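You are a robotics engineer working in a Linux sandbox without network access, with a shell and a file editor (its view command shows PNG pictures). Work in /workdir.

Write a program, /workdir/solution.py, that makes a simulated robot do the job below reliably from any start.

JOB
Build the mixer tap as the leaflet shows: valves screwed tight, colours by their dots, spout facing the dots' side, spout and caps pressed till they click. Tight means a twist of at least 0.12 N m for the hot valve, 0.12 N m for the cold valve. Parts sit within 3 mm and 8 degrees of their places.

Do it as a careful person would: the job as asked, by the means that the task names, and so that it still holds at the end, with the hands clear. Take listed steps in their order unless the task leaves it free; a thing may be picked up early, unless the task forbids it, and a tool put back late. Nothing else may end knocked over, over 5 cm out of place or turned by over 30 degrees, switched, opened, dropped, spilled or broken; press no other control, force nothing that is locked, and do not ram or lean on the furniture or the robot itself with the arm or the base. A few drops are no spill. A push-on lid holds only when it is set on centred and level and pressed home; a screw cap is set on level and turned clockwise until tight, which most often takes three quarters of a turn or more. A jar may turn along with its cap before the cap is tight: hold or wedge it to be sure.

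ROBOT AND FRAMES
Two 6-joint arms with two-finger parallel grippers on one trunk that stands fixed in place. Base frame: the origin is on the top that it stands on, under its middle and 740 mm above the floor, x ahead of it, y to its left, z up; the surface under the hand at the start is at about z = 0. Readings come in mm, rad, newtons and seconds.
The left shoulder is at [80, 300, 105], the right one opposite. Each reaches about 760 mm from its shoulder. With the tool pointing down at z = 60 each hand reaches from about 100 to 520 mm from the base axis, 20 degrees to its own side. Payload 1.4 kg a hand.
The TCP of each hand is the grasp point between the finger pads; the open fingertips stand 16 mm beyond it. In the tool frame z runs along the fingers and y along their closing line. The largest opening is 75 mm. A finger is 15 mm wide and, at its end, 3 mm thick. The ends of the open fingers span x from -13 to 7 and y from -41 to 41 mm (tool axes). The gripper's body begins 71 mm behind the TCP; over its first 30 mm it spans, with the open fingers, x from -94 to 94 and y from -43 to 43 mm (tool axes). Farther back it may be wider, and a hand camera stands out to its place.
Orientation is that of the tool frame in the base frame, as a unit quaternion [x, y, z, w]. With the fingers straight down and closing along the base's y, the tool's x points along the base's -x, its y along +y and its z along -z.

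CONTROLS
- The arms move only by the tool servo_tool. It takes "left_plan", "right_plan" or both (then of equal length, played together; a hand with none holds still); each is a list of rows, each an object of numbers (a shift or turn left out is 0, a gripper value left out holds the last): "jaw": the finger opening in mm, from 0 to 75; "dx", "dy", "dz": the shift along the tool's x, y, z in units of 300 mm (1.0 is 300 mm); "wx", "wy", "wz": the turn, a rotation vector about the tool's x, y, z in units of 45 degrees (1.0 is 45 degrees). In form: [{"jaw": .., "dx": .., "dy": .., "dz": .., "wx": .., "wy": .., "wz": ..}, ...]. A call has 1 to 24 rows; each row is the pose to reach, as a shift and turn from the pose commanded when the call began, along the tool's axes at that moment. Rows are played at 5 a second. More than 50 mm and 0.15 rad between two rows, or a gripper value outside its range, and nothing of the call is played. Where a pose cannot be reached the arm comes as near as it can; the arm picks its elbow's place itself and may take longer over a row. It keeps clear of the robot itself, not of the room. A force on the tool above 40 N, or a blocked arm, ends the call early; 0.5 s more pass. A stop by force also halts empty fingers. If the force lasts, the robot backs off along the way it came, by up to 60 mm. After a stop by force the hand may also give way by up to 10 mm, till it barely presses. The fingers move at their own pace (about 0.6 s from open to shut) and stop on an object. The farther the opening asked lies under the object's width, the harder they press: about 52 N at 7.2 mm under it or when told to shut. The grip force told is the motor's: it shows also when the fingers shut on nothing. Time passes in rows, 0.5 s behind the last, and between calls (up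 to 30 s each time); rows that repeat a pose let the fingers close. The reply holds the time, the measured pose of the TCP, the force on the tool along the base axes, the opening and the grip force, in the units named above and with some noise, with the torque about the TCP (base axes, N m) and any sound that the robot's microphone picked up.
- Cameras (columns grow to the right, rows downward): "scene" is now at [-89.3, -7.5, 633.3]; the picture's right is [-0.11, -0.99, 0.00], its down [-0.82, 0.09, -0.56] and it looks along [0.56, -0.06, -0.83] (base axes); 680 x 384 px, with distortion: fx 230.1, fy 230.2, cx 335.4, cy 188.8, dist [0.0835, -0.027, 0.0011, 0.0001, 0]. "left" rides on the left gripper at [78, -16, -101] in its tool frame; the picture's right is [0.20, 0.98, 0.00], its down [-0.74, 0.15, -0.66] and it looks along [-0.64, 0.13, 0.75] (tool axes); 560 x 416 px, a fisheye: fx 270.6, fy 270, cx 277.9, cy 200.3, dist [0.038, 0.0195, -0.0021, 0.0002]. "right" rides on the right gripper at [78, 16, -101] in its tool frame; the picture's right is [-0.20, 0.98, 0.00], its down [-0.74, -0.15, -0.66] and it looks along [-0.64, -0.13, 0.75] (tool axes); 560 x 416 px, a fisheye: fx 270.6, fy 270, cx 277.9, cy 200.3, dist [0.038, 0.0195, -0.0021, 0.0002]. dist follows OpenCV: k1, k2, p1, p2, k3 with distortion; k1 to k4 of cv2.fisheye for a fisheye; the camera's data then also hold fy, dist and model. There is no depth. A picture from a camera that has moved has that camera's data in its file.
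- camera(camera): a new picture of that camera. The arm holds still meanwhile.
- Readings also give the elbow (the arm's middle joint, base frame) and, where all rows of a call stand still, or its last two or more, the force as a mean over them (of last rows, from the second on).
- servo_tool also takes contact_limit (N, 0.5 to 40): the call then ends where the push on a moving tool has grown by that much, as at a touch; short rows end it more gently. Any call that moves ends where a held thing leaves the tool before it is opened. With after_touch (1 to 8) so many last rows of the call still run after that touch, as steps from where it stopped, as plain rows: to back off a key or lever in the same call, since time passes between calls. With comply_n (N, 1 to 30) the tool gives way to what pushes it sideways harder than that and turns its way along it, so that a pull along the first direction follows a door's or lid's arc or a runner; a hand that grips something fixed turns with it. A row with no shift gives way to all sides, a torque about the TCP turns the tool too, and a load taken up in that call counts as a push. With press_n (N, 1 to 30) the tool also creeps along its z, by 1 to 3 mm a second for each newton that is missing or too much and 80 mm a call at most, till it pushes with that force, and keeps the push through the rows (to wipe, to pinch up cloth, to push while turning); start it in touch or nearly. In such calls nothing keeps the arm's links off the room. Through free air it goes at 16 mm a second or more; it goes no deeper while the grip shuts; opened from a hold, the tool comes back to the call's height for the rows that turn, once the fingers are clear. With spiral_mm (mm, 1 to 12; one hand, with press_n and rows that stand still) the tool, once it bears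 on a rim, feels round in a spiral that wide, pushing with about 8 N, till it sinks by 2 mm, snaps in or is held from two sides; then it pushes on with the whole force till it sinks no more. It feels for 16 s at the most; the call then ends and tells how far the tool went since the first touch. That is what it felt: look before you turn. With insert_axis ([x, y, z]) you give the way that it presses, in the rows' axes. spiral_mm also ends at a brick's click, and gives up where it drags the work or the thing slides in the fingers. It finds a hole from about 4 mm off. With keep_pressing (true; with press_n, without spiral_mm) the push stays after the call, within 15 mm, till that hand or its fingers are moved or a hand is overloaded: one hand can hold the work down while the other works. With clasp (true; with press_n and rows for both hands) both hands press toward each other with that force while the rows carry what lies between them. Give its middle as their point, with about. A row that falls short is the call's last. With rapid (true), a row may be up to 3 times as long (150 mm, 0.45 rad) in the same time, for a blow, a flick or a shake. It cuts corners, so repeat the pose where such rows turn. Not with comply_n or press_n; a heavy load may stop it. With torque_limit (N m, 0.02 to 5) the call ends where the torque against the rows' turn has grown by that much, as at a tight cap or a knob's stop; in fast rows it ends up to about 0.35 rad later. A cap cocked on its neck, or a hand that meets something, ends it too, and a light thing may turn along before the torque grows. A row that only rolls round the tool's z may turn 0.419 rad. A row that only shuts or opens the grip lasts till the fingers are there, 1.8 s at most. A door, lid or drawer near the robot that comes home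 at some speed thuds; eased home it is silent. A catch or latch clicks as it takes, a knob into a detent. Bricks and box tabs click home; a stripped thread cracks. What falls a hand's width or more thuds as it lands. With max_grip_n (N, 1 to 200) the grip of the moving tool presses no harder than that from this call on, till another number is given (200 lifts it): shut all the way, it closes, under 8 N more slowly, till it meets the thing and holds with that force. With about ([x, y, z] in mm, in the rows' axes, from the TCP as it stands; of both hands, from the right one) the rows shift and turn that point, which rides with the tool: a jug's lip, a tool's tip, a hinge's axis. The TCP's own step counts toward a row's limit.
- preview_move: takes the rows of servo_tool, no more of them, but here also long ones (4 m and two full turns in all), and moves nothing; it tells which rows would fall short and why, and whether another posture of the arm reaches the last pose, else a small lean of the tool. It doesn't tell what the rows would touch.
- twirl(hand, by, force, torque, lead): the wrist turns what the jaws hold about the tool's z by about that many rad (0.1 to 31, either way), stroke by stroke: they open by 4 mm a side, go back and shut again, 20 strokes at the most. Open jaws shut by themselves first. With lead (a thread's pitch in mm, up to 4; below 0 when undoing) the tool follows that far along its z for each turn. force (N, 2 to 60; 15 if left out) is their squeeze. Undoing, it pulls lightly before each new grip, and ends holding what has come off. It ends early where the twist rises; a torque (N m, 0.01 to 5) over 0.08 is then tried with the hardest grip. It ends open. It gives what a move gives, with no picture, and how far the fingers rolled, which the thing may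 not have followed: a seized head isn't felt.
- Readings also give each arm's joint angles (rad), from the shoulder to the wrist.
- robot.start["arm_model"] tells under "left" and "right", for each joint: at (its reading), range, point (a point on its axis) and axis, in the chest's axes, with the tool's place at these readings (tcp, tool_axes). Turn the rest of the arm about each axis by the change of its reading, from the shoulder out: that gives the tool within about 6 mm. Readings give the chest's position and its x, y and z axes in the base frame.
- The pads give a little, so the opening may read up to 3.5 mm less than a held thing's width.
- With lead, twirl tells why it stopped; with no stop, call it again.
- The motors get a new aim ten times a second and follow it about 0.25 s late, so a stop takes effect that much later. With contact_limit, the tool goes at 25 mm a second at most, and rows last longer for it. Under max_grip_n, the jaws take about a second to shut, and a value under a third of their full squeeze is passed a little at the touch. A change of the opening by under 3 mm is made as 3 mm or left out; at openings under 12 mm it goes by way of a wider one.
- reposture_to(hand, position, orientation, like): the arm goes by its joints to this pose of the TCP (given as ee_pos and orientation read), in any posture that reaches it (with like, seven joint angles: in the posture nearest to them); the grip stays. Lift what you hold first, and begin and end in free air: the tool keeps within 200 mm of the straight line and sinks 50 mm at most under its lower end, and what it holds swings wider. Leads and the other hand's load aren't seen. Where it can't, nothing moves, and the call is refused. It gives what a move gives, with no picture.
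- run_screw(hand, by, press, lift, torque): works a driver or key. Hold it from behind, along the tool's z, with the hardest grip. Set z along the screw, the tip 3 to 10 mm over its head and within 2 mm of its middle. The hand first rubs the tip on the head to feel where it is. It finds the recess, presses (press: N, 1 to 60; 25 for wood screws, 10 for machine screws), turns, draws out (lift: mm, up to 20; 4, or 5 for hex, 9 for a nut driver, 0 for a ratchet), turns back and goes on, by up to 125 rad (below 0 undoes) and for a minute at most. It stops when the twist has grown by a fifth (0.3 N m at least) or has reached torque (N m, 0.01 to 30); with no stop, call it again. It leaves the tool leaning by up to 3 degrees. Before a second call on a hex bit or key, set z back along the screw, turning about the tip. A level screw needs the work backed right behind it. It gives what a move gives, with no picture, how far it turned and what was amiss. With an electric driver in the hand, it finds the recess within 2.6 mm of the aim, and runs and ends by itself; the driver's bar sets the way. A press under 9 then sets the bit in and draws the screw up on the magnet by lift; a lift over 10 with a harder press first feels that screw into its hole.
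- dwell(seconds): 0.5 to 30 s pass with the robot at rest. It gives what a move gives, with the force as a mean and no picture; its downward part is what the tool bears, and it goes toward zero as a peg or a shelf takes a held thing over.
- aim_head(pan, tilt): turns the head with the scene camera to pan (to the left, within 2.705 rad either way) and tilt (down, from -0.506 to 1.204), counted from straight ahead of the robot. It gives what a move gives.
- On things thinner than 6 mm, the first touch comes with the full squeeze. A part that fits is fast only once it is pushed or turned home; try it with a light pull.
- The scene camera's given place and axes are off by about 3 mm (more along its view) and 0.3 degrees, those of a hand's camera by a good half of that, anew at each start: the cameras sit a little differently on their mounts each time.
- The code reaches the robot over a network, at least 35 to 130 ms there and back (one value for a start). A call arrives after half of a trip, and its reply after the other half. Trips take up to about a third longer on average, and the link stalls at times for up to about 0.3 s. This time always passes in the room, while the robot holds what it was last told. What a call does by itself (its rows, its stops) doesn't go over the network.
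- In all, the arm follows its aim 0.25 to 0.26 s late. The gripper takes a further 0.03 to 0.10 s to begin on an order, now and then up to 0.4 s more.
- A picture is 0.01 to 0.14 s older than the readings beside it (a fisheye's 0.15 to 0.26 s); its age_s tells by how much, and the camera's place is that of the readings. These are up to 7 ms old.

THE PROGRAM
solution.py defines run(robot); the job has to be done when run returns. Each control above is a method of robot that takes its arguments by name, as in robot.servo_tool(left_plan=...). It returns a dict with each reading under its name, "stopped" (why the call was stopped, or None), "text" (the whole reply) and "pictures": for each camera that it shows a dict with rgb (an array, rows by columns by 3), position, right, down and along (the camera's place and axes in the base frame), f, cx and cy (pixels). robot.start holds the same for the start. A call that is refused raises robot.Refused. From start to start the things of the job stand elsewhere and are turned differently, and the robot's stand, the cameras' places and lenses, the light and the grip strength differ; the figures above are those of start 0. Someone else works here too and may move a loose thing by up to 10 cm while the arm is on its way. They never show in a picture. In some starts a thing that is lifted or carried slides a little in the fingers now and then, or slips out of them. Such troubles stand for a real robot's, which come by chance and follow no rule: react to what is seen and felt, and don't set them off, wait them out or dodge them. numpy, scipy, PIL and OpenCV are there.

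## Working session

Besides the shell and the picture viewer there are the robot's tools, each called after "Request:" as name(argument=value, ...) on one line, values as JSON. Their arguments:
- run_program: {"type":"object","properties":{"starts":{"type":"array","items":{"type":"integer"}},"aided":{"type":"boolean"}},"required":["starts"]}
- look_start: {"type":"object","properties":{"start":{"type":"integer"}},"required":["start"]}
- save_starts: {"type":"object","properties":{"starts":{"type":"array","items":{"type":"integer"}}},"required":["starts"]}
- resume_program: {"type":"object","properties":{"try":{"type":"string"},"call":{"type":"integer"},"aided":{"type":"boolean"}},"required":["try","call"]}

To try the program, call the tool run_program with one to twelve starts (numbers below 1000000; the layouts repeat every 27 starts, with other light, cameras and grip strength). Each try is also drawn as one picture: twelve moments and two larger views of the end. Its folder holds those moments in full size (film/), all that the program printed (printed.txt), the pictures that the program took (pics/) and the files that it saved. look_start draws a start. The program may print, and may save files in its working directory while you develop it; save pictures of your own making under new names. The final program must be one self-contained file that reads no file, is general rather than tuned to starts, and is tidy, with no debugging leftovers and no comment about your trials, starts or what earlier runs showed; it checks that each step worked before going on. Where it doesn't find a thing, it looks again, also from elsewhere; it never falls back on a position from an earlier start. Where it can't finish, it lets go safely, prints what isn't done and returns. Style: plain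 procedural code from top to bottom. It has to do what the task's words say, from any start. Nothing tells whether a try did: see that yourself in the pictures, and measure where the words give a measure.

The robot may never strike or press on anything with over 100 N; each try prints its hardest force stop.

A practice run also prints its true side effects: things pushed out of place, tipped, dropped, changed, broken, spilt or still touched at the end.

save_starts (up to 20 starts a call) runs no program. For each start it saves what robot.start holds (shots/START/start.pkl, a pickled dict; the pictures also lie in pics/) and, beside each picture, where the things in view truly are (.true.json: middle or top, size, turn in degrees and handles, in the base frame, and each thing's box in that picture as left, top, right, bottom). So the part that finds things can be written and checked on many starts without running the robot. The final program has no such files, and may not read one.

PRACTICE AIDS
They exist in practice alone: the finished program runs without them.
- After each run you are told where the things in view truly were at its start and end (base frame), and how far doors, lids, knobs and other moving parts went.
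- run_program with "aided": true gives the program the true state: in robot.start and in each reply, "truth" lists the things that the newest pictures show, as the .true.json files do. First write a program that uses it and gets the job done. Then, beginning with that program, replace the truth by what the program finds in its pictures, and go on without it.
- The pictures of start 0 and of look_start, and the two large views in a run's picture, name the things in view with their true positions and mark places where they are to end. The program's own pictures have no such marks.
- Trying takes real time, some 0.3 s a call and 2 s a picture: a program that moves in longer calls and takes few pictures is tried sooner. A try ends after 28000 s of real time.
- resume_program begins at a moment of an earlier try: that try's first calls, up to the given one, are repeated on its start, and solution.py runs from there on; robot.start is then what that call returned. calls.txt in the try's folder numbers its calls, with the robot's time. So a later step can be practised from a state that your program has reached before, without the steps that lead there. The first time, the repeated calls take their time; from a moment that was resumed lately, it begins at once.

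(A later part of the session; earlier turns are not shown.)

```bash
cd /workdir && cat src/d_move.py src/e_picture.py src/f_search.py
```

```text
# ------------------------------------------------------------------ moving

PARK = np.array([0.0, -0.9, 1.7, 1.0, np.pi / 2, 0.0])


def call(name, **arguments):
    try:
        reply = getattr(NOW["robot"], name)(**arguments)
    except NOW["robot"].Refused as refusal:
        reply = dict(stopped="refused", text=str(refusal))
    NOW.update(reply)
    return reply


def send(hand, readings, jaw=None, fresh=False, **options):
    """Plays poses given as the motors would read them. True if no row was stopped or fell short.

    In free air a fresh start from the measured pose takes out the droop; in touch the command is followed on."""
    arm = ARM[hand]
    if fresh or arm["aim"] is None:
        arm["aim"] = read_pose(hand)
    for first in range(0, len(readings), 24):
        rows = []
        for pose in readings[first:first + 24]:
            shift, R = chain(inverse(arm["aim"]), pose)
            values = np.r_[shift / 300, turn_vector(R) / (np.pi / 4)]
            rows.append(dict(zip(("dx", "dy", "dz", "wx", "wy", "wz"), values.tolist())))
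            if jaw is not None:
                rows[-1]["jaw"] = float(np.clip(jaw, 0, 75))
        reply = call("servo_tool", **{hand + "_plan": rows}, **options)
        NOW["heard"] = NOW.get("heard", "") + reply["text"]
        if reply["stopped"] or "out of reach" in reply["text"]:
            arm["aim"] = None
            return False
        arm["aim"] = pose
    return True


def as_read(hand, pose):
    return forward(hand, joints_for(hand, pose)[0])[0]


def between(a, b, step, hold):
    """Poses on the straight way from a to b, with b repeated."""
    vector = turn_vector(a[1].T @ b[1])
    count = int(max(length(b[0] - a[0]) / step, length(vector) / 0.1)) + 1
    shares = np.r_[np.arange(1, count + 1) / count, np.ones(hold)]
    return [(a[0] + t * (b[0] - a[0]), a[1] @ turn(t * vector)) for t in shares]


def slide(hand, pose, step=12.0, hold=2, jaw=None, fresh=False, **options):
    """Takes the real tool to a pose in a straight line."""
    start = read_pose(hand) if fresh or ARM[hand]["aim"] is None else ARM[hand]["aim"]
    return send(hand, between(start, as_read(hand, pose), step, hold), jaw, fresh, **options)


def nudge(hand, shift, step=4.0, **options):
    """Shifts the commanded pose, whatever the tool bears on."""
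    start = ARM[hand]["aim"] or read_pose(hand)
    return send(hand, between(start, shifted(start, shift), step, 1), **options)


def settle(hand, pose, within=0.5):
    """Moves to a near pose in free air, and again while the soft joints leave the tool off it."""
    for _ in range(3):
        if not slide(hand, pose, fresh=True):
            return False
        if length(tool_pose(hand)[0] - pose[0]) < within:
            break
    return True


def follow(hand, corners, jaw=None):
    readings = []
    for a, b in zip(corners, corners[1:]):
        for count in range(1, 400):
            P, R = forward(hand, a + np.linspace(0, 1, count + 1)[:, None] * (b - a))[0]
            if length(np.diff(P, axis=0)).max() < 32 and length(turn_vector(R[:-1].transpose(0, 2, 1) @ R[1:])).max() < 0.11:
                break
        readings += list(zip(P[1:], R[1:])) + [(P[-1], R[-1])]
    return send(hand, readings + readings[-1:], jaw, fresh=True)


def travel(hand, goal, jaw=None):
    """Takes the arm to these joint readings by a way that is clear of everything. False if it didn't get there."""
    arm = ARM[hand]
    held = arm["held"]
    load = held and load_balls(held["kind"], held["in_hand"])
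    margin, slack = (20, 0.02) if arm["calibrated"] else (35, 0.08)
    for share in (1, 1, 0.5):
        start = joints(hand)
        path = plan_path(hand, start, goal, max(jaw or 0, opening(hand)), obstacles(hand), load, margin * share, slack)
        if path and follow(hand, path, jaw):
            return True
        if path and NOW["stopped"] and "out of reach" not in NOW["text"]:
            return False
    arm["barred"].append(goal)
    return False


def reach(hand, pose, jaw=None):
    q, room = joints_for(hand, pose)
    return room > 0 and travel(hand, q, jaw)


def set_jaw(hand, jaw, force=200):
    call("servo_tool", **{hand + "_plan": [{"jaw": float(np.clip(jaw, 0, 75))}] * 3}, max_grip_n=force)
    return opening(hand)


def park(hand):
    return length((joints(hand) - PARK) * LEVERS) < 40 or travel(hand, PARK)


def raise_arm(hand):
    """Swings the arm up and back from where it starts: this needs no knowledge of the table."""
    start = joints(hand)
    lifted = np.r_[start[0], start[1] - 0.7, start[2:]]
    follow(hand, [start, lifted, np.r_[start[0], PARK[1:]]])


# ------------------------------------------------------------------ pictures

MIDDLE = np.array([330.0, 0.0, 0.0])


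def project(picture, P):
    """Pixels of points given in the base frame."""
    x, y, z = np.moveaxis((P - picture["eye"]) @ picture["axes"], -1, 0)
    k = picture["dist"]
    if picture["model"] == "fisheye":
        r = np.hypot(x, y) + 1e-9
        angle = np.arctan2(r, z)
        a2 = np.minimum(angle, 1.5) ** 2
        scale = angle * (1 + a2 * (k[0] + a2 * (k[1] + a2 * (k[2] + a2 * k[3])))) / r
        u, v = x * scale, y * scale
    else:
        x, y = x / np.maximum(z, 1), y / np.maximum(z, 1)
        r2 = np.minimum(x * x + y * y, 3.5)
        scale = 1 + r2 * (k[0] + r2 * (k[1] + r2 * k[4]))
        u = x * scale + 2 * k[2] * x * y + k[3] * (r2 + 2 * x * x)
        v = y * scale + k[2] * (r2 + 2 * y * y) + 2 * k[3] * x * y
    return np.stack([picture["cx"] + picture["f"] * u, picture["cy"] + picture["fy"] * v], -1)


def sample(image, uv, how=cv2.INTER_LINEAR):
    """The image's values at these pixels; zero outside it."""
    flat = np.clip(uv, -50, 2000).reshape(-1, 2).astype(np.float32)
    values = cv2.remap(image, np.resize(flat, (len(flat) // 1024 + 1, 1024, 2)), None, how)
    return values.reshape((-1,) + image.shape[2:])[:len(flat)].reshape(uv.shape[:-1] + image.shape[2:])


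def usable(picture, uv):
    return sample(picture["open"], uv, cv2.INTER_NEAREST) > 0


def hidden(eye, P, solids, start=2.5):
    """Which points have a solid between them and the eye."""
    span = length(eye - P)
    rays, hit = unit(eye - P), np.zeros(len(P), bool)
    for shape in solids:
        size = length(shape[1] + shape[3] * FLAT)
        t = ((shape[0] - P) * rays).sum(-1)
        k = np.nonzero(~hit & (length(P + t[:, None] * rays - shape[0]) < size) & (t > -size))[0]
        t = np.maximum(t[k] - size, start)
        for _ in range(14):
            if not len(k):
                break
            gap = solid_distance(shape, P[k] + t[:, None] * rays[k])
            hit[k[(gap < 0.05) & (t < span[k])]] = True
            going = (gap >= 0.05) & (gap < 3 * size)
            k, t = k[going], (t + 1.1 * gap + 0.3)[going]
    return hit


def cover_up(picture, balls):
    """Takes the hull of these balls out of the picture's usable area."""
    spokes = unit(np.array([(x, y, z) for x in (-1, 0, 1) for y in (-1, 0, 1) for z in (-1, 0, 1)]))
    P = (balls[:, None, :3] + balls[:, None, 3:] * spokes).reshape(-1, 3)
    P = P[unit(P - picture["eye"]) @ picture["axes"][:, 2] > 0.2]
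    if len(P) > 2:
        cv2.fillConvexPoly(picture["open"], cv2.convexHull(np.round(project(picture, P)).astype(np.int32)), 0)


def place_camera(picture):
    """Sets a hand camera's place from the newest calibration."""
    if picture["camera"] in SIDE:
        picture["eye"], picture["axes"] = true_camera(picture["camera"], picture["q"])


def ramp(values, low, high):
    return np.clip((values - low) / (high - low), 0, 1)


def stuff_maps(picture, level, warm, red):
    """How much each pixel looks like each material, from 0 to 1. Brightness counts against the table nearby."""
    small, spread = level[::4, ::4], picture["f"] * 12 / max(picture["eye"][2], 150)
    grey = (np.abs(cv2.blur(warm, (5, 5))) < 0.03)[::4, ::4] & (picture["open"][::4, ::4] > 0)
    shade = np.ones_like(small)
    for low, high in ((0.5, 1.8), (0.7, 1.35), (0.8, 1.2)):
        weight = (grey & (small > low * shade) & (small < high * shade)).astype(np.float32)
        shade = (cv2.GaussianBlur(weight * small, (0, 0), spread) + 0.004 * shade) / (cv2.GaussianBlur(weight, (0, 0), spread) + 0.004)
    bright = level / cv2.resize(shade, level.shape[::-1])
    light, dark, plain = ramp(bright, 1.12, 1.35), ramp(bright, 0.5, 0.3), ramp(np.abs(warm), 0.13, 0.08)
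    ruddy = ramp(red - 0.55 * warm, 0.02, 0.1) * ramp(red, 0.12, 0.25)
    return dict(table=ramp(np.abs(warm), 0.07, 0.035) * (1 - light) * (1 - dark), metal=np.maximum(light, 0.6 * dark) * plain,
                dark=dark, paper=ramp(bright, 1.2, 1.5) * plain, wood=ramp(warm, 0.06, 0.11) * ramp(warm, 0.3, 0.22), red=ruddy,
                brass=ramp(warm, 0.12, 0.24) * (1 - ruddy), blue=ramp(warm, -0.04, -0.13))


def table_colour(picture, rgb):
    """The colour of the bare table: the largest cool and evenly tinted share of what lies in its plane."""
    P = np.stack(np.meshgrid(np.arange(-50, 800, 11.0), np.arange(-700, 700, 11.0), 0), -1).reshape(-1, 3)
    P = P[usable(picture, project(picture, P)) & (length(P - (WORLD["board"] or (MIDDLE,))[0]) < 450)]
    P = P[~hidden(picture["eye"], P, table_solids())]
    colours = sample(cv2.blur(rgb, (5, 5)), project(picture, P)) if len(P) > 30 else rgb[picture["open"] > 0]
    colours = colours[colours.sum(1) >= np.percentile(colours.sum(1), 15)] + 1
    tint = (colours[:, 0] - colours[:, 2]) / colours.sum(1)
    cool = np.percentile(tint, 25)
    for _ in range(3):
        bare = np.abs(tint - cool) <= max(0.018, np.abs(tint - cool).min())
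        cool = np.median(tint[bare])
    return np.median(colours[bare], 0)


def develop(camera, data):
    """A picture with the robot masked out and the table's colour turned to (1, 1, 1)."""
    given = np.array(data["position"], float), turn(turn_vector(np.array([data["right"], data["down"], data["along"]]).T))
    picture = dict(data, camera=camera, eye=given[0], axes=given[1])
    rgb = data["rgb"].astype(np.float32)
    picture["open"] = np.zeros(rgb.shape[:2], np.uint8)
    picture["open"][2:-2, 2:-2] = 1
    if camera in SIDE:
        rows, columns = np.indices(rgb.shape[:2])
        picture["open"][np.hypot(columns - data["cx"], rows - data["cy"]) > 292] = 0
        picture["q"] = backward(camera, chain(given, inverse(ARM[camera]["mount"])))[0]
        balls, count = tool_balls(camera, opening(camera)) + [0, 0, 0, 1.5], len(FINGER)
        tool = chain(given, inverse(ARM[camera]["mount"]))
        balls[:, :3] = tool[0] + balls[:, :3] @ tool[1].T
        for group in (balls[:count], balls[count:2 * count], balls[2 * count:2 * count + 21]):
            cover_up(picture, group)
        place_camera(picture)
    for hand in set(SIDE) - {camera}:
        (p, R), arm = arm_balls(hand, joints(hand))
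        links = np.c_[np.vstack([arm_foot(hand) + 30 * UP, arm]), np.r_[45, ARM_RADII]]
        for i in range(len(links) - 1):
            cover_up(picture, links[i:i + 2])
        balls = tool_balls(hand, opening(hand)) + [0, 0, 0, 6]
        cover_up(picture, np.c_[p + balls[:, :3] @ R.T, balls[:, 3]])
    image = cv2.GaussianBlur(rgb / table_colour(picture, rgb), (0, 0), 0.7)
    total = image.sum(2) + 0.35
    warm, red = (image[..., 0] - image[..., 2]) / total, (image[..., 0] - image[..., 1]) / total
    picture.update(image=image, warm=warm, red=red)
    picture["stuff"] = stuff_maps(picture, image.mean(2), warm, red)
    return picture


def photograph(camera):
    return develop(camera, call("camera", camera=camera)["pictures"][camera])


def note_mounts(start):
    for hand in SIDE:
        data = start["pictures"][hand]
        axes = turn(turn_vector(np.array([data["right"], data["down"], data["along"]]).T))
        ARM[hand]["mount"] = chain(inverse(read_pose(hand)), (np.array(data["position"], float), axes))


# ------------------------------------------------------------------ coarse search by material

def patch(xs, ys, z):
    return np.stack(np.meshgrid(xs, ys, float(z)), -1).reshape(-1, 3)


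def circle(radius, z, count, first=0.0):
    a = first + np.linspace(0, 2 * np.pi, count, endpoint=False)
    return np.c_[radius * np.cos(a), radius * np.sin(a), np.full(count, float(z))]


def frame(half_x, half_y, count):
    return np.vstack([patch(np.linspace(-half_x, half_x, count), [-half_y, half_y], 0),
                      patch([-half_x, half_x], [-half_y / 2, half_y / 2], 0)])


def on_leaflet(xs, heights):
    return np.vstack([patch(xs, [-96.5 + 0.505 * z], z) for z in heights])


# Groups of (material, weight, points) about a thing's middle. A lying valve points its stem along x.
PATTERNS = {
    "board": [("wood", 0.4, np.vstack([patch([-128, -105, -45, -15, 15, 45, 105, 128], [-46], 15),
                                       patch(np.linspace(-128, 128, 6), [47], 15), patch([-126, 126], [-20, 20], 15)])),
              ("table", 0.3, frame(146, 66, 7)), ("red", 0.15, circle(3, 15, 3) + [-75, -41, 0]),
              ("blue", 0.15, circle(3, 15, 3) + [75, -41, 0])],
    "leaflet": [("paper", 0.5, on_leaflet(np.linspace(-202, 202, 11), [6])), ("paper", 0.15, on_leaflet([-204, 204], [50, 110, 170])),
                ("table", 0.25, patch(np.linspace(-200, 200, 9), [-104], 0)), ("table", 0.1, on_leaflet([-219, 219], [6, 30]))],
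    "block": [("wood", 0.65, np.vstack([patch([-68, -40, -13, 13, 40, 68], [-23, 23], 26), patch([-66, 0, 66], [0], 26)])),
              ("table", 0.35, frame(89, 44, 5))],
    "stand": [("wood", 0.3, patch([-28, 0, 28], [-24, 24], 26)), ("wood", 0.2, patch([-14, 14], [-55, -75, -101], 7)),
              ("wood", 0.1, np.array([[0, -90, 26], [0, -90, 50]])), ("table", -0.15, SPOUT_LINE[1:-1:2].round() + 7 * UP),
              ("table", 0.25, np.vstack([patch([-49, 49], [-15, 15], 0), patch([-32, 32], [-65, -100], 0), patch([0], [44, -120], 0)]))],
    "cover": [("dark", 0.45, circle(3.5, 26, 5)), ("dark", -0.25, circle(11, 24, 8)), ("table", -0.15, circle(11, 24, 8)),
              ("table", 0.15, circle(29, 10, 12))],
    "handle": [("metal", 0.6, np.vstack([circle(r, 10, 4) for r in (8, 15, 21, 25)])),
               ("table", 0.3, np.vstack([circle(r, 10, 4, np.pi / 4) for r in (23, 29)])), ("table", 0.1, circle(38, 10, 8))],
}
for side, colour in (("hot", "red"), ("cold", "blue")):
    PATTERNS[side + " cap"] = [(colour, 0.65, circle(4, 10, 5)), ("table", 0.35, circle(19, 6, 8))]
    PATTERNS[side + " valve"] = [
        ("brass", 0.35, np.vstack([patch([-26, -20], [-5, 0, 5], 14), patch([-13, -6], [-8, 0, 8], 13)])),
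        (colour, 0.25, patch([4, 8], [-2, 2], 11)), (colour, 0.05, patch([-31], [-3, 3], 16)), ("brass", 0.1, patch([17, 24, 31], [0], 8)),
        ("brass", -0.25, np.vstack([patch([-27, -8], [-19, 19], 12), patch([8, 24], [-13, 13], 9), patch([-45], [0], 12)]))]
SEARCH_TURNS = {"board": (360, 4), "handle": (90, 10), "hot valve": (360, 10), "cold valve": (360, 10)}


def cover_solids(picture, solids, grown=3.0):
    """The picture without the areas where these solids show."""
    picture = dict(picture, open=picture["open"].copy())
    for centre, half, R, radius in solids:
        corners = np.vstack([patch([-half[0], half[0]], [-half[1], half[1]], z) for z in (-half[2], half[2])])
        P = centre + (corners[:, None] + circle(radius, 0, 8)).reshape(-1, 3) @ R.T
        cover_up(picture, np.c_[P, np.full(len(P), grown)])
    return picture


def evidence(pictures, P, material):
    """From 1 where the points show this material to -1 where they don't; about 0 where no picture sees them."""
    total, seen = 0, 0
    for picture in pictures:
        uv = project(picture, P)
        known = usable(picture, uv)
        total, seen = total + known * (2 * sample(picture["stuff"][material], uv) - 1), seen + known
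    return np.where(seen > 0, total / np.maximum(seen, 1), 0 if material == "table" else -0.3).astype(np.float32)


def on_table(P, margin):
    if WORLD["edges"] is None:
        return np.ones(P.shape[:-1], bool)
    xy = ((P - WORLD["board"][0]) @ WORLD["board"][1])[..., :2]
    return ((xy > WORLD["edges"][0] + margin) & (xy < WORLD["edges"][1] - margin)).all(-1)


def table_edge(pictures, outward):
    """How far from the board the table's colour ends in one of the board's directions."""
    origin, axes = WORLD["board"]
    distances = np.arange(150, 900, 6.0)
    P = origin + (distances[:, None, None] * outward + np.arange(-330, 450, 10.0)[:, None] * np.abs(outward[[1, 0, 2]])) @ axes.T
    votes = 0
    for picture in pictures:
        uv = project(picture, P)
        bare = sample(cv2.blur(picture["warm"], (5, 5)), uv) < 0.022
        votes = votes + (usable(picture, uv) * np.where(bare, 1, -1)).sum(1)
    return distances[np.argmax(np.cumsum(votes + 0.01))] + 3


def locate(pictures, name, centre, extent, step, yaws=None, count=1):
    """The best places of a pattern within a square of the table, as pairs of score and pose."""
    pattern = PATTERNS[name]
    yaws = np.radians(np.arange(0, *SEARCH_TURNS.get(name, (1, 1)))) if yaws is None else yaws
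    inner = int(extent / step)
    pad = int(max(length(points[:, :2]).max() for _, _, points in pattern) / step) + 2
    ticks = np.arange(-inner - pad, inner + pad + 1) * step
    grid = np.stack(np.meshgrid(centre[0] + ticks, centre[1] + ticks, 0, indexing="ij"), -1)[:, :, 0]
    layers = {(material, z) for material, _, points in pattern for z in points[:, 2]}
    maps = {(material, z): evidence(pictures, grid + z * UP, material) for material, z in layers}
    size = 2 * inner + 1
    best, best_yaw = np.full((size, size), -9, np.float32), np.zeros((size, size))
    for yaw in yaws:
        score = np.zeros((size, size), np.float32)
        for material, weight, points in pattern:
            cells = np.round((points @ rot(2, yaw).T)[:, :2] / step).astype(int) + pad
            score += weight / len(points) * sum(maps[material, z][i:i + size, j:j + size] for (i, j), z in zip(cells, points[:, 2]))
        best_yaw[score > best] = yaw
        best = np.maximum(best, score)
    best, found = cv2.GaussianBlur(best, (0, 0), 0.7), []
    best[~on_table(grid[pad:-pad, pad:-pad], 10)] = -9
    for _ in range(count):
        i, j = np.unravel_index(best.argmax(), best.shape)
        found.append((float(best[i, j]), (grid[i + pad, j + pad], rot(2, best_yaw[i, j]))))
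        cv2.circle(best, (int(j), int(i)), int(20 / step), -9, -1)
    return found
```

```bash
cd /workdir && cat src/g_outline.py src/h_survey.py src/i_calibrate.py
```

```text
# ------------------------------------------------------------------ outlines

# An outline is a table of rows: point, tangent, outward direction, and the kind of step the picture shows there.
PLAIN, WARM, RED, BLUE, DARK = range(5)
COLOUR = {"hot": RED, "cold": BLUE, None: PLAIN}
# Profiles of the round parts: pairs of height and radius, from the foot up.
PROFILES = {
    "thread": [(0, 0), (0, 8), (1, 8.75), (18.5, 8.75)],
    "nut": [(19, 8.75), (19, 12.5), (21, 12.5), (34, 11.8), (34, 6.5)],
    "collar": [(34.5, 6.5), (45.8, 6.5), (45.8, 3)],
    "stem": [(46.5, 3), (68.5, 3), (70, 2), (70, 0)],
    "cover": [(0, 0), (0, 18.3), (16, 18.3), (22, 15.5), (26, 9.5), (26, 6.8)],
    "hub": [(0, 0), (0, 11), (17, 11), (17, 4.2)],
    "spoke": [(13, 3.6), (23, 5), (27, 4.8), (28.5, 3.5), (28.5, 0)],
    "cap": [(0, 0), (0, 9.5), (10, 9.5), (12.5, 5), (12.5, 0)],
    "bulb": [(0, 0), (0, 10), (18, 10), (18, 15), (28, 15), (35, 9)],
    "outlet": [(76, 0), (76, 10.3), (90, 10.3), (90, 9)],
}


def outline(P, tangent, outward, kind):
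    return np.column_stack([P, np.broadcast_to(tangent, P.shape), np.broadcast_to(outward, P.shape), np.full(len(P), kind)])


def straight(a, b, outward, kind, gap):
    count = max(1, int(length(b - a) / gap + 0.5))
    return outline(a + (np.arange(count)[:, None] + 0.5) / count * (b - a), unit(b - a), outward, kind)


def ring(centre, radius, kind, gap=2.5):
    outward = circle(1, 0, max(10, int(2 * np.pi * radius / gap)))
    return outline(centre + radius * outward, np.cross(UP, outward), outward, kind)


def box_outline(eye, centre, half, kind):
    rows, axis = [], np.eye(3)
    for i, j, k in ((0, 1, 2), (1, 2, 0), (2, 0, 1)):
        for a, b in ((1, 1), (1, -1), (-1, 1), (-1, -1)):
            if (a * (eye - centre)[i] > half[i]) != (b * (eye - centre)[j] > half[j]):
                middle = centre + a * half[i] * axis[i] + b * half[j] * axis[j]
                rows.append(straight(middle - half[k] * axis[k], middle + half[k] * axis[k], a * axis[i] + b * axis[j], kind, 5))
    return np.vstack(rows)


def lathe(eye, profile, kind, pose=(np.zeros(3), np.eye(3)), gap=1.6):
    """The contour of a round body as seen from the eye."""
    eye = (eye - pose[0]) @ pose[1]
    profile, rows = np.array(profile, float), [np.zeros((0, 10))]
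    normals = unit(np.diff(profile, axis=0) * [1, -1])
    for (z, r), (z2, r2), (out, up) in zip(profile, profile[1:], normals):
        cosine = (r * out - up * (eye[2] - z)) / (out * np.hypot(*eye[:2]) + 1e-9)
        for angle in np.arctan2(eye[1], eye[0]) + np.arccos([cosine] if abs(cosine) < 1 else []) * np.array([[1], [-1]]):
            for way in rot(2, angle)[:, :, 0]:
                rows.append(straight(r * way + z * UP, r2 * way + z2 * UP, out * way + up * UP, kind, gap))
    for (z, r), below, above in zip(profile[1:], normals, normals[1:]):
        edge = ring(z * UP, r, kind, gap)
        faces = [normal[0] * edge[:, 6:9] + normal[1] * UP for normal in (below, above)]
        facing = [((eye - edge[:, :3]) * face).sum(1) > 0 for face in faces]
        edge[:, 6:9] = faces[0] + faces[1]
        rows.append(edge[(facing[0] != facing[1]) & (below[0] * above[1] > below[1] * above[0])])
    rows = np.vstack(rows)
    return np.c_[pose[0] + rows[:, :3] @ pose[1].T, rows[:, 3:6] @ pose[1].T, rows[:, 6:9] @ pose[1].T, rows[:, 9]]


def outline_of(kind, side, eye):
    """What a thing shows of its edges, in its own frame, to an eye given in that frame."""
    if kind == "board":
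        rows = [box_outline(eye, 7.5 * UP, [134.5, 54.4, 7.5], WARM)]
        rows += [ring(np.array([x, -40.8, 15]), 9.85, colour) for x, colour in ((-75, RED), (75, BLUE))]
        rows += [ring(screw, 3.85, PLAIN) for screw in patch([-122.2, 122.2], [-42, 42], 15.5)]
        rows += [ring(np.array([x, 0, SOCKET_TOP]), r, PLAIN, 3.5) for x in SOCKET_X.values() for r in (19.05, 9.7 if x else 10.5)]
    elif kind == "block":
        rows = [box_outline(eye, 13 * UP, [75, 30, 13], WARM)] + [ring(np.array([x, 0, 26]), 10.5, DARK) for x in BLOCK_HOLES]
    elif kind == "stand":
        rows = [box_outline(eye, centre, half, WARM) for centre, half, _, _ in SOLIDS["stand"][:2]]
        rows += [lathe(eye, [(6, 8), (80, 8)], WARM, (SPOUT_ARC[-1] * FLAT, np.eye(3)), 4)]
    elif kind == "valve":
        rows = [lathe(eye, PROFILES[name], WARM) for name in ("thread", "nut", "stem")]
        rows += [lathe(eye, PROFILES["collar"], COLOUR[side])]
    elif kind == "handle":
        rows = [lathe(eye, PROFILES["spoke"], PLAIN, (8.5 * UP, rot(2, a) @ rot(1, np.pi / 2))) for a in YAWS[::6]]
        rows += [lathe(eye, PROFILES["hub"], PLAIN), ring(17 * UP, 4.2, DARK, 1.6)]
    elif kind == "spout":
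        line = np.vstack([SPOUT_LINE[:1], SPOUT_ARC, SPOUT_LINE[-1:] + 15 * UP])
        rows = [lathe(eye, [(0, 9), (length(b - a), 9)], PLAIN, (a, turn_onto(UP, b - a)), 3) for a, b in zip(line, line[1:])]
        rows += [lathe(eye, PROFILES["bulb"], PLAIN), lathe(eye, PROFILES["outlet"], PLAIN, (SPOUT_ARC[-1] * FLAT, np.eye(3)))]
    elif kind == "cover":
        rows = [lathe(eye, PROFILES["cover"], PLAIN), ring(26 * UP, 6.8, DARK, 0.8)]
    else:
        rows = [lathe(eye, PROFILES["cap"], COLOUR[side], gap=1.2)]
    return np.vstack(rows)


def edge_response(picture, uv, normal, kind, width=0.6):
    """The strength of the step across each outline point, where it is of the kind expected."""
    inner, outer = (sample(picture["image"], uv + sign * width * normal, cv2.INTER_CUBIC) for sign in (-1, 1))
    step = length(inner - outer)
    a, b = uv - (width + 1.4) * normal, uv + (width + 1.4) * normal
    warm, red = (sample(picture[name], a) - sample(picture[name], b) for name in ("warm", "red"))
    gate = np.select([kind == WARM, kind == RED, kind == BLUE, kind == DARK],
                     [warm / 0.08, red / 0.1, -warm / 0.1, (outer - inner).sum(-1) / (step + 1e-6)], 1.0)
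    return step * np.clip(gate, 0, 1) * usable(picture, a) * usable(picture, b)


def visible_outline(picture, kind, side, pose, others):
    """Points, pixels, outward normals in the picture and kinds of those outline points that the camera can see."""
    rows = outline_of(kind, side, (picture["eye"] - pose[0]) @ pose[1])
    P = pose[0] + rows[:, :3] @ pose[1].T
    uv = project(picture, P)
    along, outward = (project(picture, P + 0.05 * rows[:, i:i + 3] @ pose[1].T) - uv for i in (3, 6))
    normal = unit(along[:, ::-1] * [-1, 1])
    normal *= np.where((normal * outward).sum(1) < 0, -1, 1)[:, None]
    seen = usable(picture, uv + 2 * normal) & usable(picture, uv - 2 * normal) & (length(along) > 0.01)
    core = [(c, np.maximum(half - 0.5, 0), R, max(r - 1.6, 0)) for c, half, R, r in moved(SOLIDS[kind], pose)]
    seen[seen] = ~hidden(picture["eye"], P[seen], core + others)
    return P[seen], uv[seen], normal[seen], rows[seen, 9]


def nudged(pose, change):
    return pose[0] + change[:3], turn(change[3:]) @ pose[1]


def doubt(pose, pivot, shifts, turns, axes=np.eye(3)):
    """Covariance of a pose that may be shifted along, and turned about, axes through a pivot."""
    spread = np.block([[axes, -np.cross(np.eye(3), pose[0] - pivot) @ axes], [np.zeros((3, 3)), axes]])
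    return spread @ np.diag(np.r_[np.broadcast_to(shifts, 3), np.radians(np.broadcast_to(turns, 3))] ** 2) @ spread.T


def fit_outline(picture, kind, side, pose, cov, others, change=np.zeros(6), reaches=(6, 4, 2.5, 1.5, 1.5)):
    """Moves a pose, as far as its covariance allows, till the thing's outline lies on the picture's edges."""
    prior = np.linalg.inv(cov)
    for reach in reaches:
        now = nudged(pose, change)
        P, uv, normal, kinds = visible_outline(picture, kind, side, now, others)
        if len(P) < 8:
            return dict(pose=pose, info=0 * prior, support=0, share=0, strain=0, merit=-99)
        steps, i = np.arange(-reach - 0.5, reach + 0.6, 0.25), np.arange(len(P))
        response = edge_response(picture, uv[:, None] + steps[:, None] * normal[:, None], normal[:, None], kinds[:, None])
        middle = response[:, 1:-1]
        peaks = middle * ((middle >= response[:, :-2]) & (middle > response[:, 2:]))
        j = (np.sqrt(peaks) * np.exp(-0.5 * (steps[1:-1] / reach) ** 2)).argmax(1)
        a, b, c = response[i, j], response[i, j + 1], response[i, j + 2]
        offset = steps[j + 1] + 0.125 * np.clip((a - c) / np.minimum(a - 2 * b + c, -1e-9), -1, 1)
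        weight = ramp(peaks[i, j], 0.04, 0.19)
        slope = np.stack([((project(picture, P + 0.05 * e) - uv) * normal).sum(1) / 0.05 for e in np.eye(3)], 1)
        J = np.c_[slope, np.cross(P - now[0], slope)]
        step, scale = np.zeros(6), max(0.5, reach / 3.5)
        for _ in range(6):
            w = 0.25 * weight / (1 + ((offset - J @ step) / scale) ** 2) ** 1.5 / scale ** 2
            info = J.T @ (J * w[:, None])
            step = np.linalg.solve(info + prior, J.T @ (w * offset) - prior @ change)
        change = np.r_[change[:3] + step[:3], turn_vector(turn(step[3:]) @ turn(change[3:]))]
    support, strain = (weight * np.exp(-0.5 * ((offset - J @ step) / 0.7) ** 2)).sum(), change @ prior @ change
    return dict(pose=nudged(pose, change), info=info, support=support, share=support / len(P), strain=strain,
                merit=support - 0.35 * len(P) - strain / 2)


def seek_outline(picture, kind, side, pose, cov, others, reach, count=3):
    """Fits an outline from the few shifts in the picture, up to reach pixels, at which it lies best on edges."""
    P, uv, normal, kinds = visible_outline(picture, kind, side, pose, others)
    if len(P) < 8:
        return fit_outline(picture, kind, side, pose, cov, others)
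    P, uv, normal, kinds = (values[::len(P) // 130 + 1] for values in (P, uv, normal, kinds))
    shifts = np.stack(np.meshgrid(*[np.arange(-reach, reach + 0.1, 2.0)] * 2), -1)
    response = np.minimum(edge_response(picture, uv + shifts[:, :, None], normal, kinds, 1.5), 0.5)
    score = (response @ np.where(kinds == PLAIN, 0.4, 1)).astype(np.float32)
    peaks = score >= cv2.dilate(score, np.ones((5, 5)))
    slope = np.stack([(project(picture, P + 0.05 * e) - uv) / 0.05 for e in np.eye(3)], -1)
    J = np.concatenate([slope, np.cross((P - pose[0])[:, None], slope)], -1).mean(0)
    gain = cov @ J.T @ np.linalg.inv(J @ cov @ J.T + np.eye(2))
    fits = [fit_outline(picture, kind, side, pose, cov, others, gain @ shift)
            for shift in shifts[peaks][np.argsort(-score[peaks])[:count]]]
    return max(fits, key=lambda fit: fit["merit"])


# ------------------------------------------------------------------ survey of the table

PLATES = [solid(arm_foot(hand), [38, 103, 3]) for hand in SIDE]


def scene_pictures():
    pictures = []
    for pan in (-0.65, 0.0, 0.65):
        call("aim_head", pan=pan, tilt=1.0)
        pictures.append(photograph("scene"))
    return pictures


def find_fixture(pictures, name, turns, least):
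    """Looks for a fixture at these turns from the board, and notes it if it shows well enough."""
    yaws = turns + (yaw_of(WORLD["board"][1]) if WORLD["board"] else 0)
    rough = locate(pictures, name, MIDDLE, 600, 5, yaws)[0][1]
    score, pose = locate(pictures, name, rough[0], 14, 2, yaw_of(rough[1]) + np.radians(np.arange(-4, 5)))[0]
    if score > least:
        WORLD["fixtures"][name] = pose
    return score > least


def without(pictures, *names):
    solids = [s for name in names if name in WORLD["fixtures"] for s in moved(SOLIDS[name], WORLD["fixtures"][name])]
    return [cover_solids(picture, solids) for picture in pictures]


def find_station(pictures):
    """Finds the board, the leaflet, the table's edges and the spout's stand. Beyond the table may be walls."""
    pictures = [cover_solids(picture, POST + PLATES) for picture in pictures]
    if not find_fixture(pictures, "board", np.radians(np.arange(0, 360, 4)), 0.35):
        return False
    board = WORLD["board"] = WORLD["board_guess"] = WORLD["fixtures"]["board"]
    pictures = without(pictures, "board")
    find_fixture(pictures, "leaflet", np.radians(np.arange(-24, 25, 3)), 0.25)
    WORLD["edges"] = [sign * np.array([table_edge(without(pictures, "leaflet"), sign * way) for way in np.eye(3)[:2]])
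                      for sign in (-1, 1)]
    (left, front), (right, back) = WORLD["edges"]
    for name, x, y, turned in (("wall", 0, back, 0), ("wall 2", left - 45, 0, 1), ("wall 3", right + 45, 0, -1)):
        WORLD["fixtures"][name] = chain(board, (np.array([x, y, 0]), rot(2, turned * np.pi / 2)))
    cells = WORLD["cells"] = board[0] + patch(np.arange(left + 40, right - 30, 50), np.arange(front + 40, back - 30, 50), 0) @ board[1].T
    WORLD["spots"] = cells[(length(cells - board[0]) < 480) & on_table(cells, 85)]
    find_fixture(pictures, "stand", YAWS[::6], 0.3)
    find_fixture(without(pictures, "stand"), "block", YAWS[:7:6], 0.45)
    return "stand" in WORLD["fixtures"] and "leaflet" in WORLD["fixtures"]


def survey_station():
    """Looks over the table with the head, again with the arms swung aside if something tall stays hidden."""
    pictures = []
    for swing in (0, 0.5, -0.5):
        for hand in SIDE:
            follow(hand, [joints(hand), PARK + swing * np.eye(6)[0]])
        pictures += scene_pictures()
        if find_station(pictures):
            break
    return "stand" in WORLD["fixtures"]


# ------------------------------------------------------------------ hand camera views and calibration

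FIX_SPREAD = np.r_[np.radians([0.7, 0.7, 1.0, 3.5, 3.5, 3.5]), [4.0] * 3, [1.5] * 3, np.radians([0.2] * 3)]


def view_options(hand, target, near, far, *without):
    """Joint readings from which the hand's camera sees a point past the fingers, each with a score."""
    count = 12000
    axes = turn(RANDOM.normal(0, 0.55, (count, 3)) * FLAT) @ tool_axes(RANDOM.uniform(-np.pi, np.pi, count), 0)
    sight = RANDOM.uniform([-0.52, -0.45, 1], [-0.22, 0.45, 1], (count, 3))
    distance = RANDOM.uniform(near, far, count)
    eye = target - distance[:, None] * (axes @ unit(sight)[..., None])[..., 0]
    q, room = joints_for(hand, (eye - axes @ ARM[hand]["mount"][0], axes))
    score = 2 * unit(eye - target)[:, 2] - distance / 200 - np.abs(sight[:, 1]) - 5
    for barred in ARM[hand]["barred"]:
        room[length((q - barred) * LEVERS) < 45] = 0
    good = np.nonzero((room > 0.04) & (eye[:, 2] > 0.3 * distance))[0][:600]
    if len(good):
        margin, slack = (14, 0.02) if ARM[hand]["calibrated"] else (35, 0.08)
        good = good[(clearance(hand, q[good], 75, obstacles(hand), slack=slack) > [margin + WORLD["clutter"], margin]).all(1)]
    blocking = obstacles(hand, *without) + arm_mount(hand)[:1]
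    spots = target + np.vstack([circle(16, 0, 4), np.zeros(3)])
    shown = np.mean([~hidden(eye[good], np.tile(spot, (len(good), 1)), blocking, 6) for spot in spots], 0)
    return q[good], score[good] + 3 * shown


def solve_calibration():
    """Fits the board's place and both arms' errors to all the views of the board so far."""
    views, guess = WORLD["board_views"], WORLD["board_guess"]

    def unpack(x):
        fixes = {}
        for hand, values in zip(SIDE, (x[3:18], x[18:])):
            fixes[hand] = fix = values * FIX_SPREAD
            fix[6:9] -= forward(hand, HOME + fix[:6])[0][0] - forward(hand, HOME)[0][0]
        return (guess[0] + 5 * x[:3] * FLAT, rot(2, 0.02 * x[2]) @ guess[1]), fixes

    groups = {hand: [np.array(values) for values in zip(*[view[1:] for view in views if view[0] == hand])] for hand in SIDE}

    def misfit(x):
        board, fixes = unpack(x)
        terms = [x]
        for hand, group in groups.items():
            if group:
                q, p, R, whiten = group
                seen = chain(true_camera(hand, q, fixes[hand]), (p, R))
                error = (whiten @ np.c_[seen[0] - board[0], turn_vector(seen[1] @ board[1].T)][..., None])[..., 0]
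                size = (error ** 2).sum(1, keepdims=True) / 12 + 1e-9
                terms.append((error * np.sqrt(np.log1p(size) / size)).ravel())
        return np.concatenate(terms)

    WORLD["solution"] = least_squares(misfit, WORLD.get("solution", np.zeros(33)), max_nfev=25).x
    board, fixes = unpack(WORLD["solution"])
    WORLD["board"] = WORLD["fixtures"]["board"] = board
    for hand in SIDE:
        ARM[hand]["fix"] = fixes[hand]


def note_board(picture, fit):
    """Adds a fit of the board to the calibration."""
    hand = picture["camera"]
    noise = doubt(fit["pose"], true_pose(hand, picture["q"])[0], 0.6, 0.2)
    cov = noise + np.linalg.inv(fit["info"] + np.diag([1e-3] * 3 + [30] * 3))
    seen = chain(inverse((picture["eye"], picture["axes"])), fit["pose"])
    WORLD["board_views"].append((hand, picture["q"], *seen, np.linalg.cholesky(np.linalg.inv(cov)).T))
    solve_calibration()
    place_camera(picture)


def held_solids(picture):
    held = ARM[picture["camera"]]["held"]
    return moved(SOLIDS[held["kind"]], chain(true_pose(picture["camera"], picture["q"]), held["in_hand"])) if held else []


def measure_board(picture, rough):
    """The board as one picture shows it, or None. Before an arm is calibrated it may be far from where it is expected."""
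    board, others = WORLD["board"], table_solids(WORLD["board"]) + held_solids(picture)
    if rough:
        starts = [pose for _, pose in locate([picture], "board", board[0], 90, 3, yaw_of(board[1]) + np.radians(np.arange(-12, 13, 2)))]
        fits = [seek_outline(picture, "board", None, pose, doubt(pose, board[0], 12, 4), others, 10) for pose in starts]
        fits.append(seek_outline(picture, "board", None, board, doubt(board, picture["eye"], 10, 3.5), others, 40))
    else:
        fits = [seek_outline(picture, "board", None, board, doubt(board, picture["eye"], 3, 1), others, 8, 2)]
    fit = max(fits, key=lambda fit: fit["support"])
    return fit if fit["share"] > 0.58 and fit["support"] > (90 if rough else 45) else None


def calibrate(hand, wanted=8):
    """Looks at the board from postures that differ widely. Returns the pictures, with their cameras corrected."""
    target = WORLD["board"][0] + 70 * UP
    pictures, visited, good = [], [], 0
    for _ in range(2 * wanted):
        q, score = view_options(hand, target, 200 if good else 280, 380)
        if len(q) < 5:
            q, score = view_options(hand, target, 250, 620)
        if not len(q):
            break
        if visited:
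            score = score + 4 * length((q[:, None] - np.array(visited)) * [1, 0.7, 0.7, 1, 1.3, 0.6]).min(1)
        visited.append(q[score.argmax()])
        if not travel(hand, visited[-1], 75):
            continue
        pictures.append(photograph(hand))
        fit = measure_board(pictures[-1], good < 4)
        if fit:
            note_board(pictures[-1], fit)
            good += 1
        if good >= wanted:
            break
    ARM[hand]["calibrated"] = good >= 4
    return pictures
```

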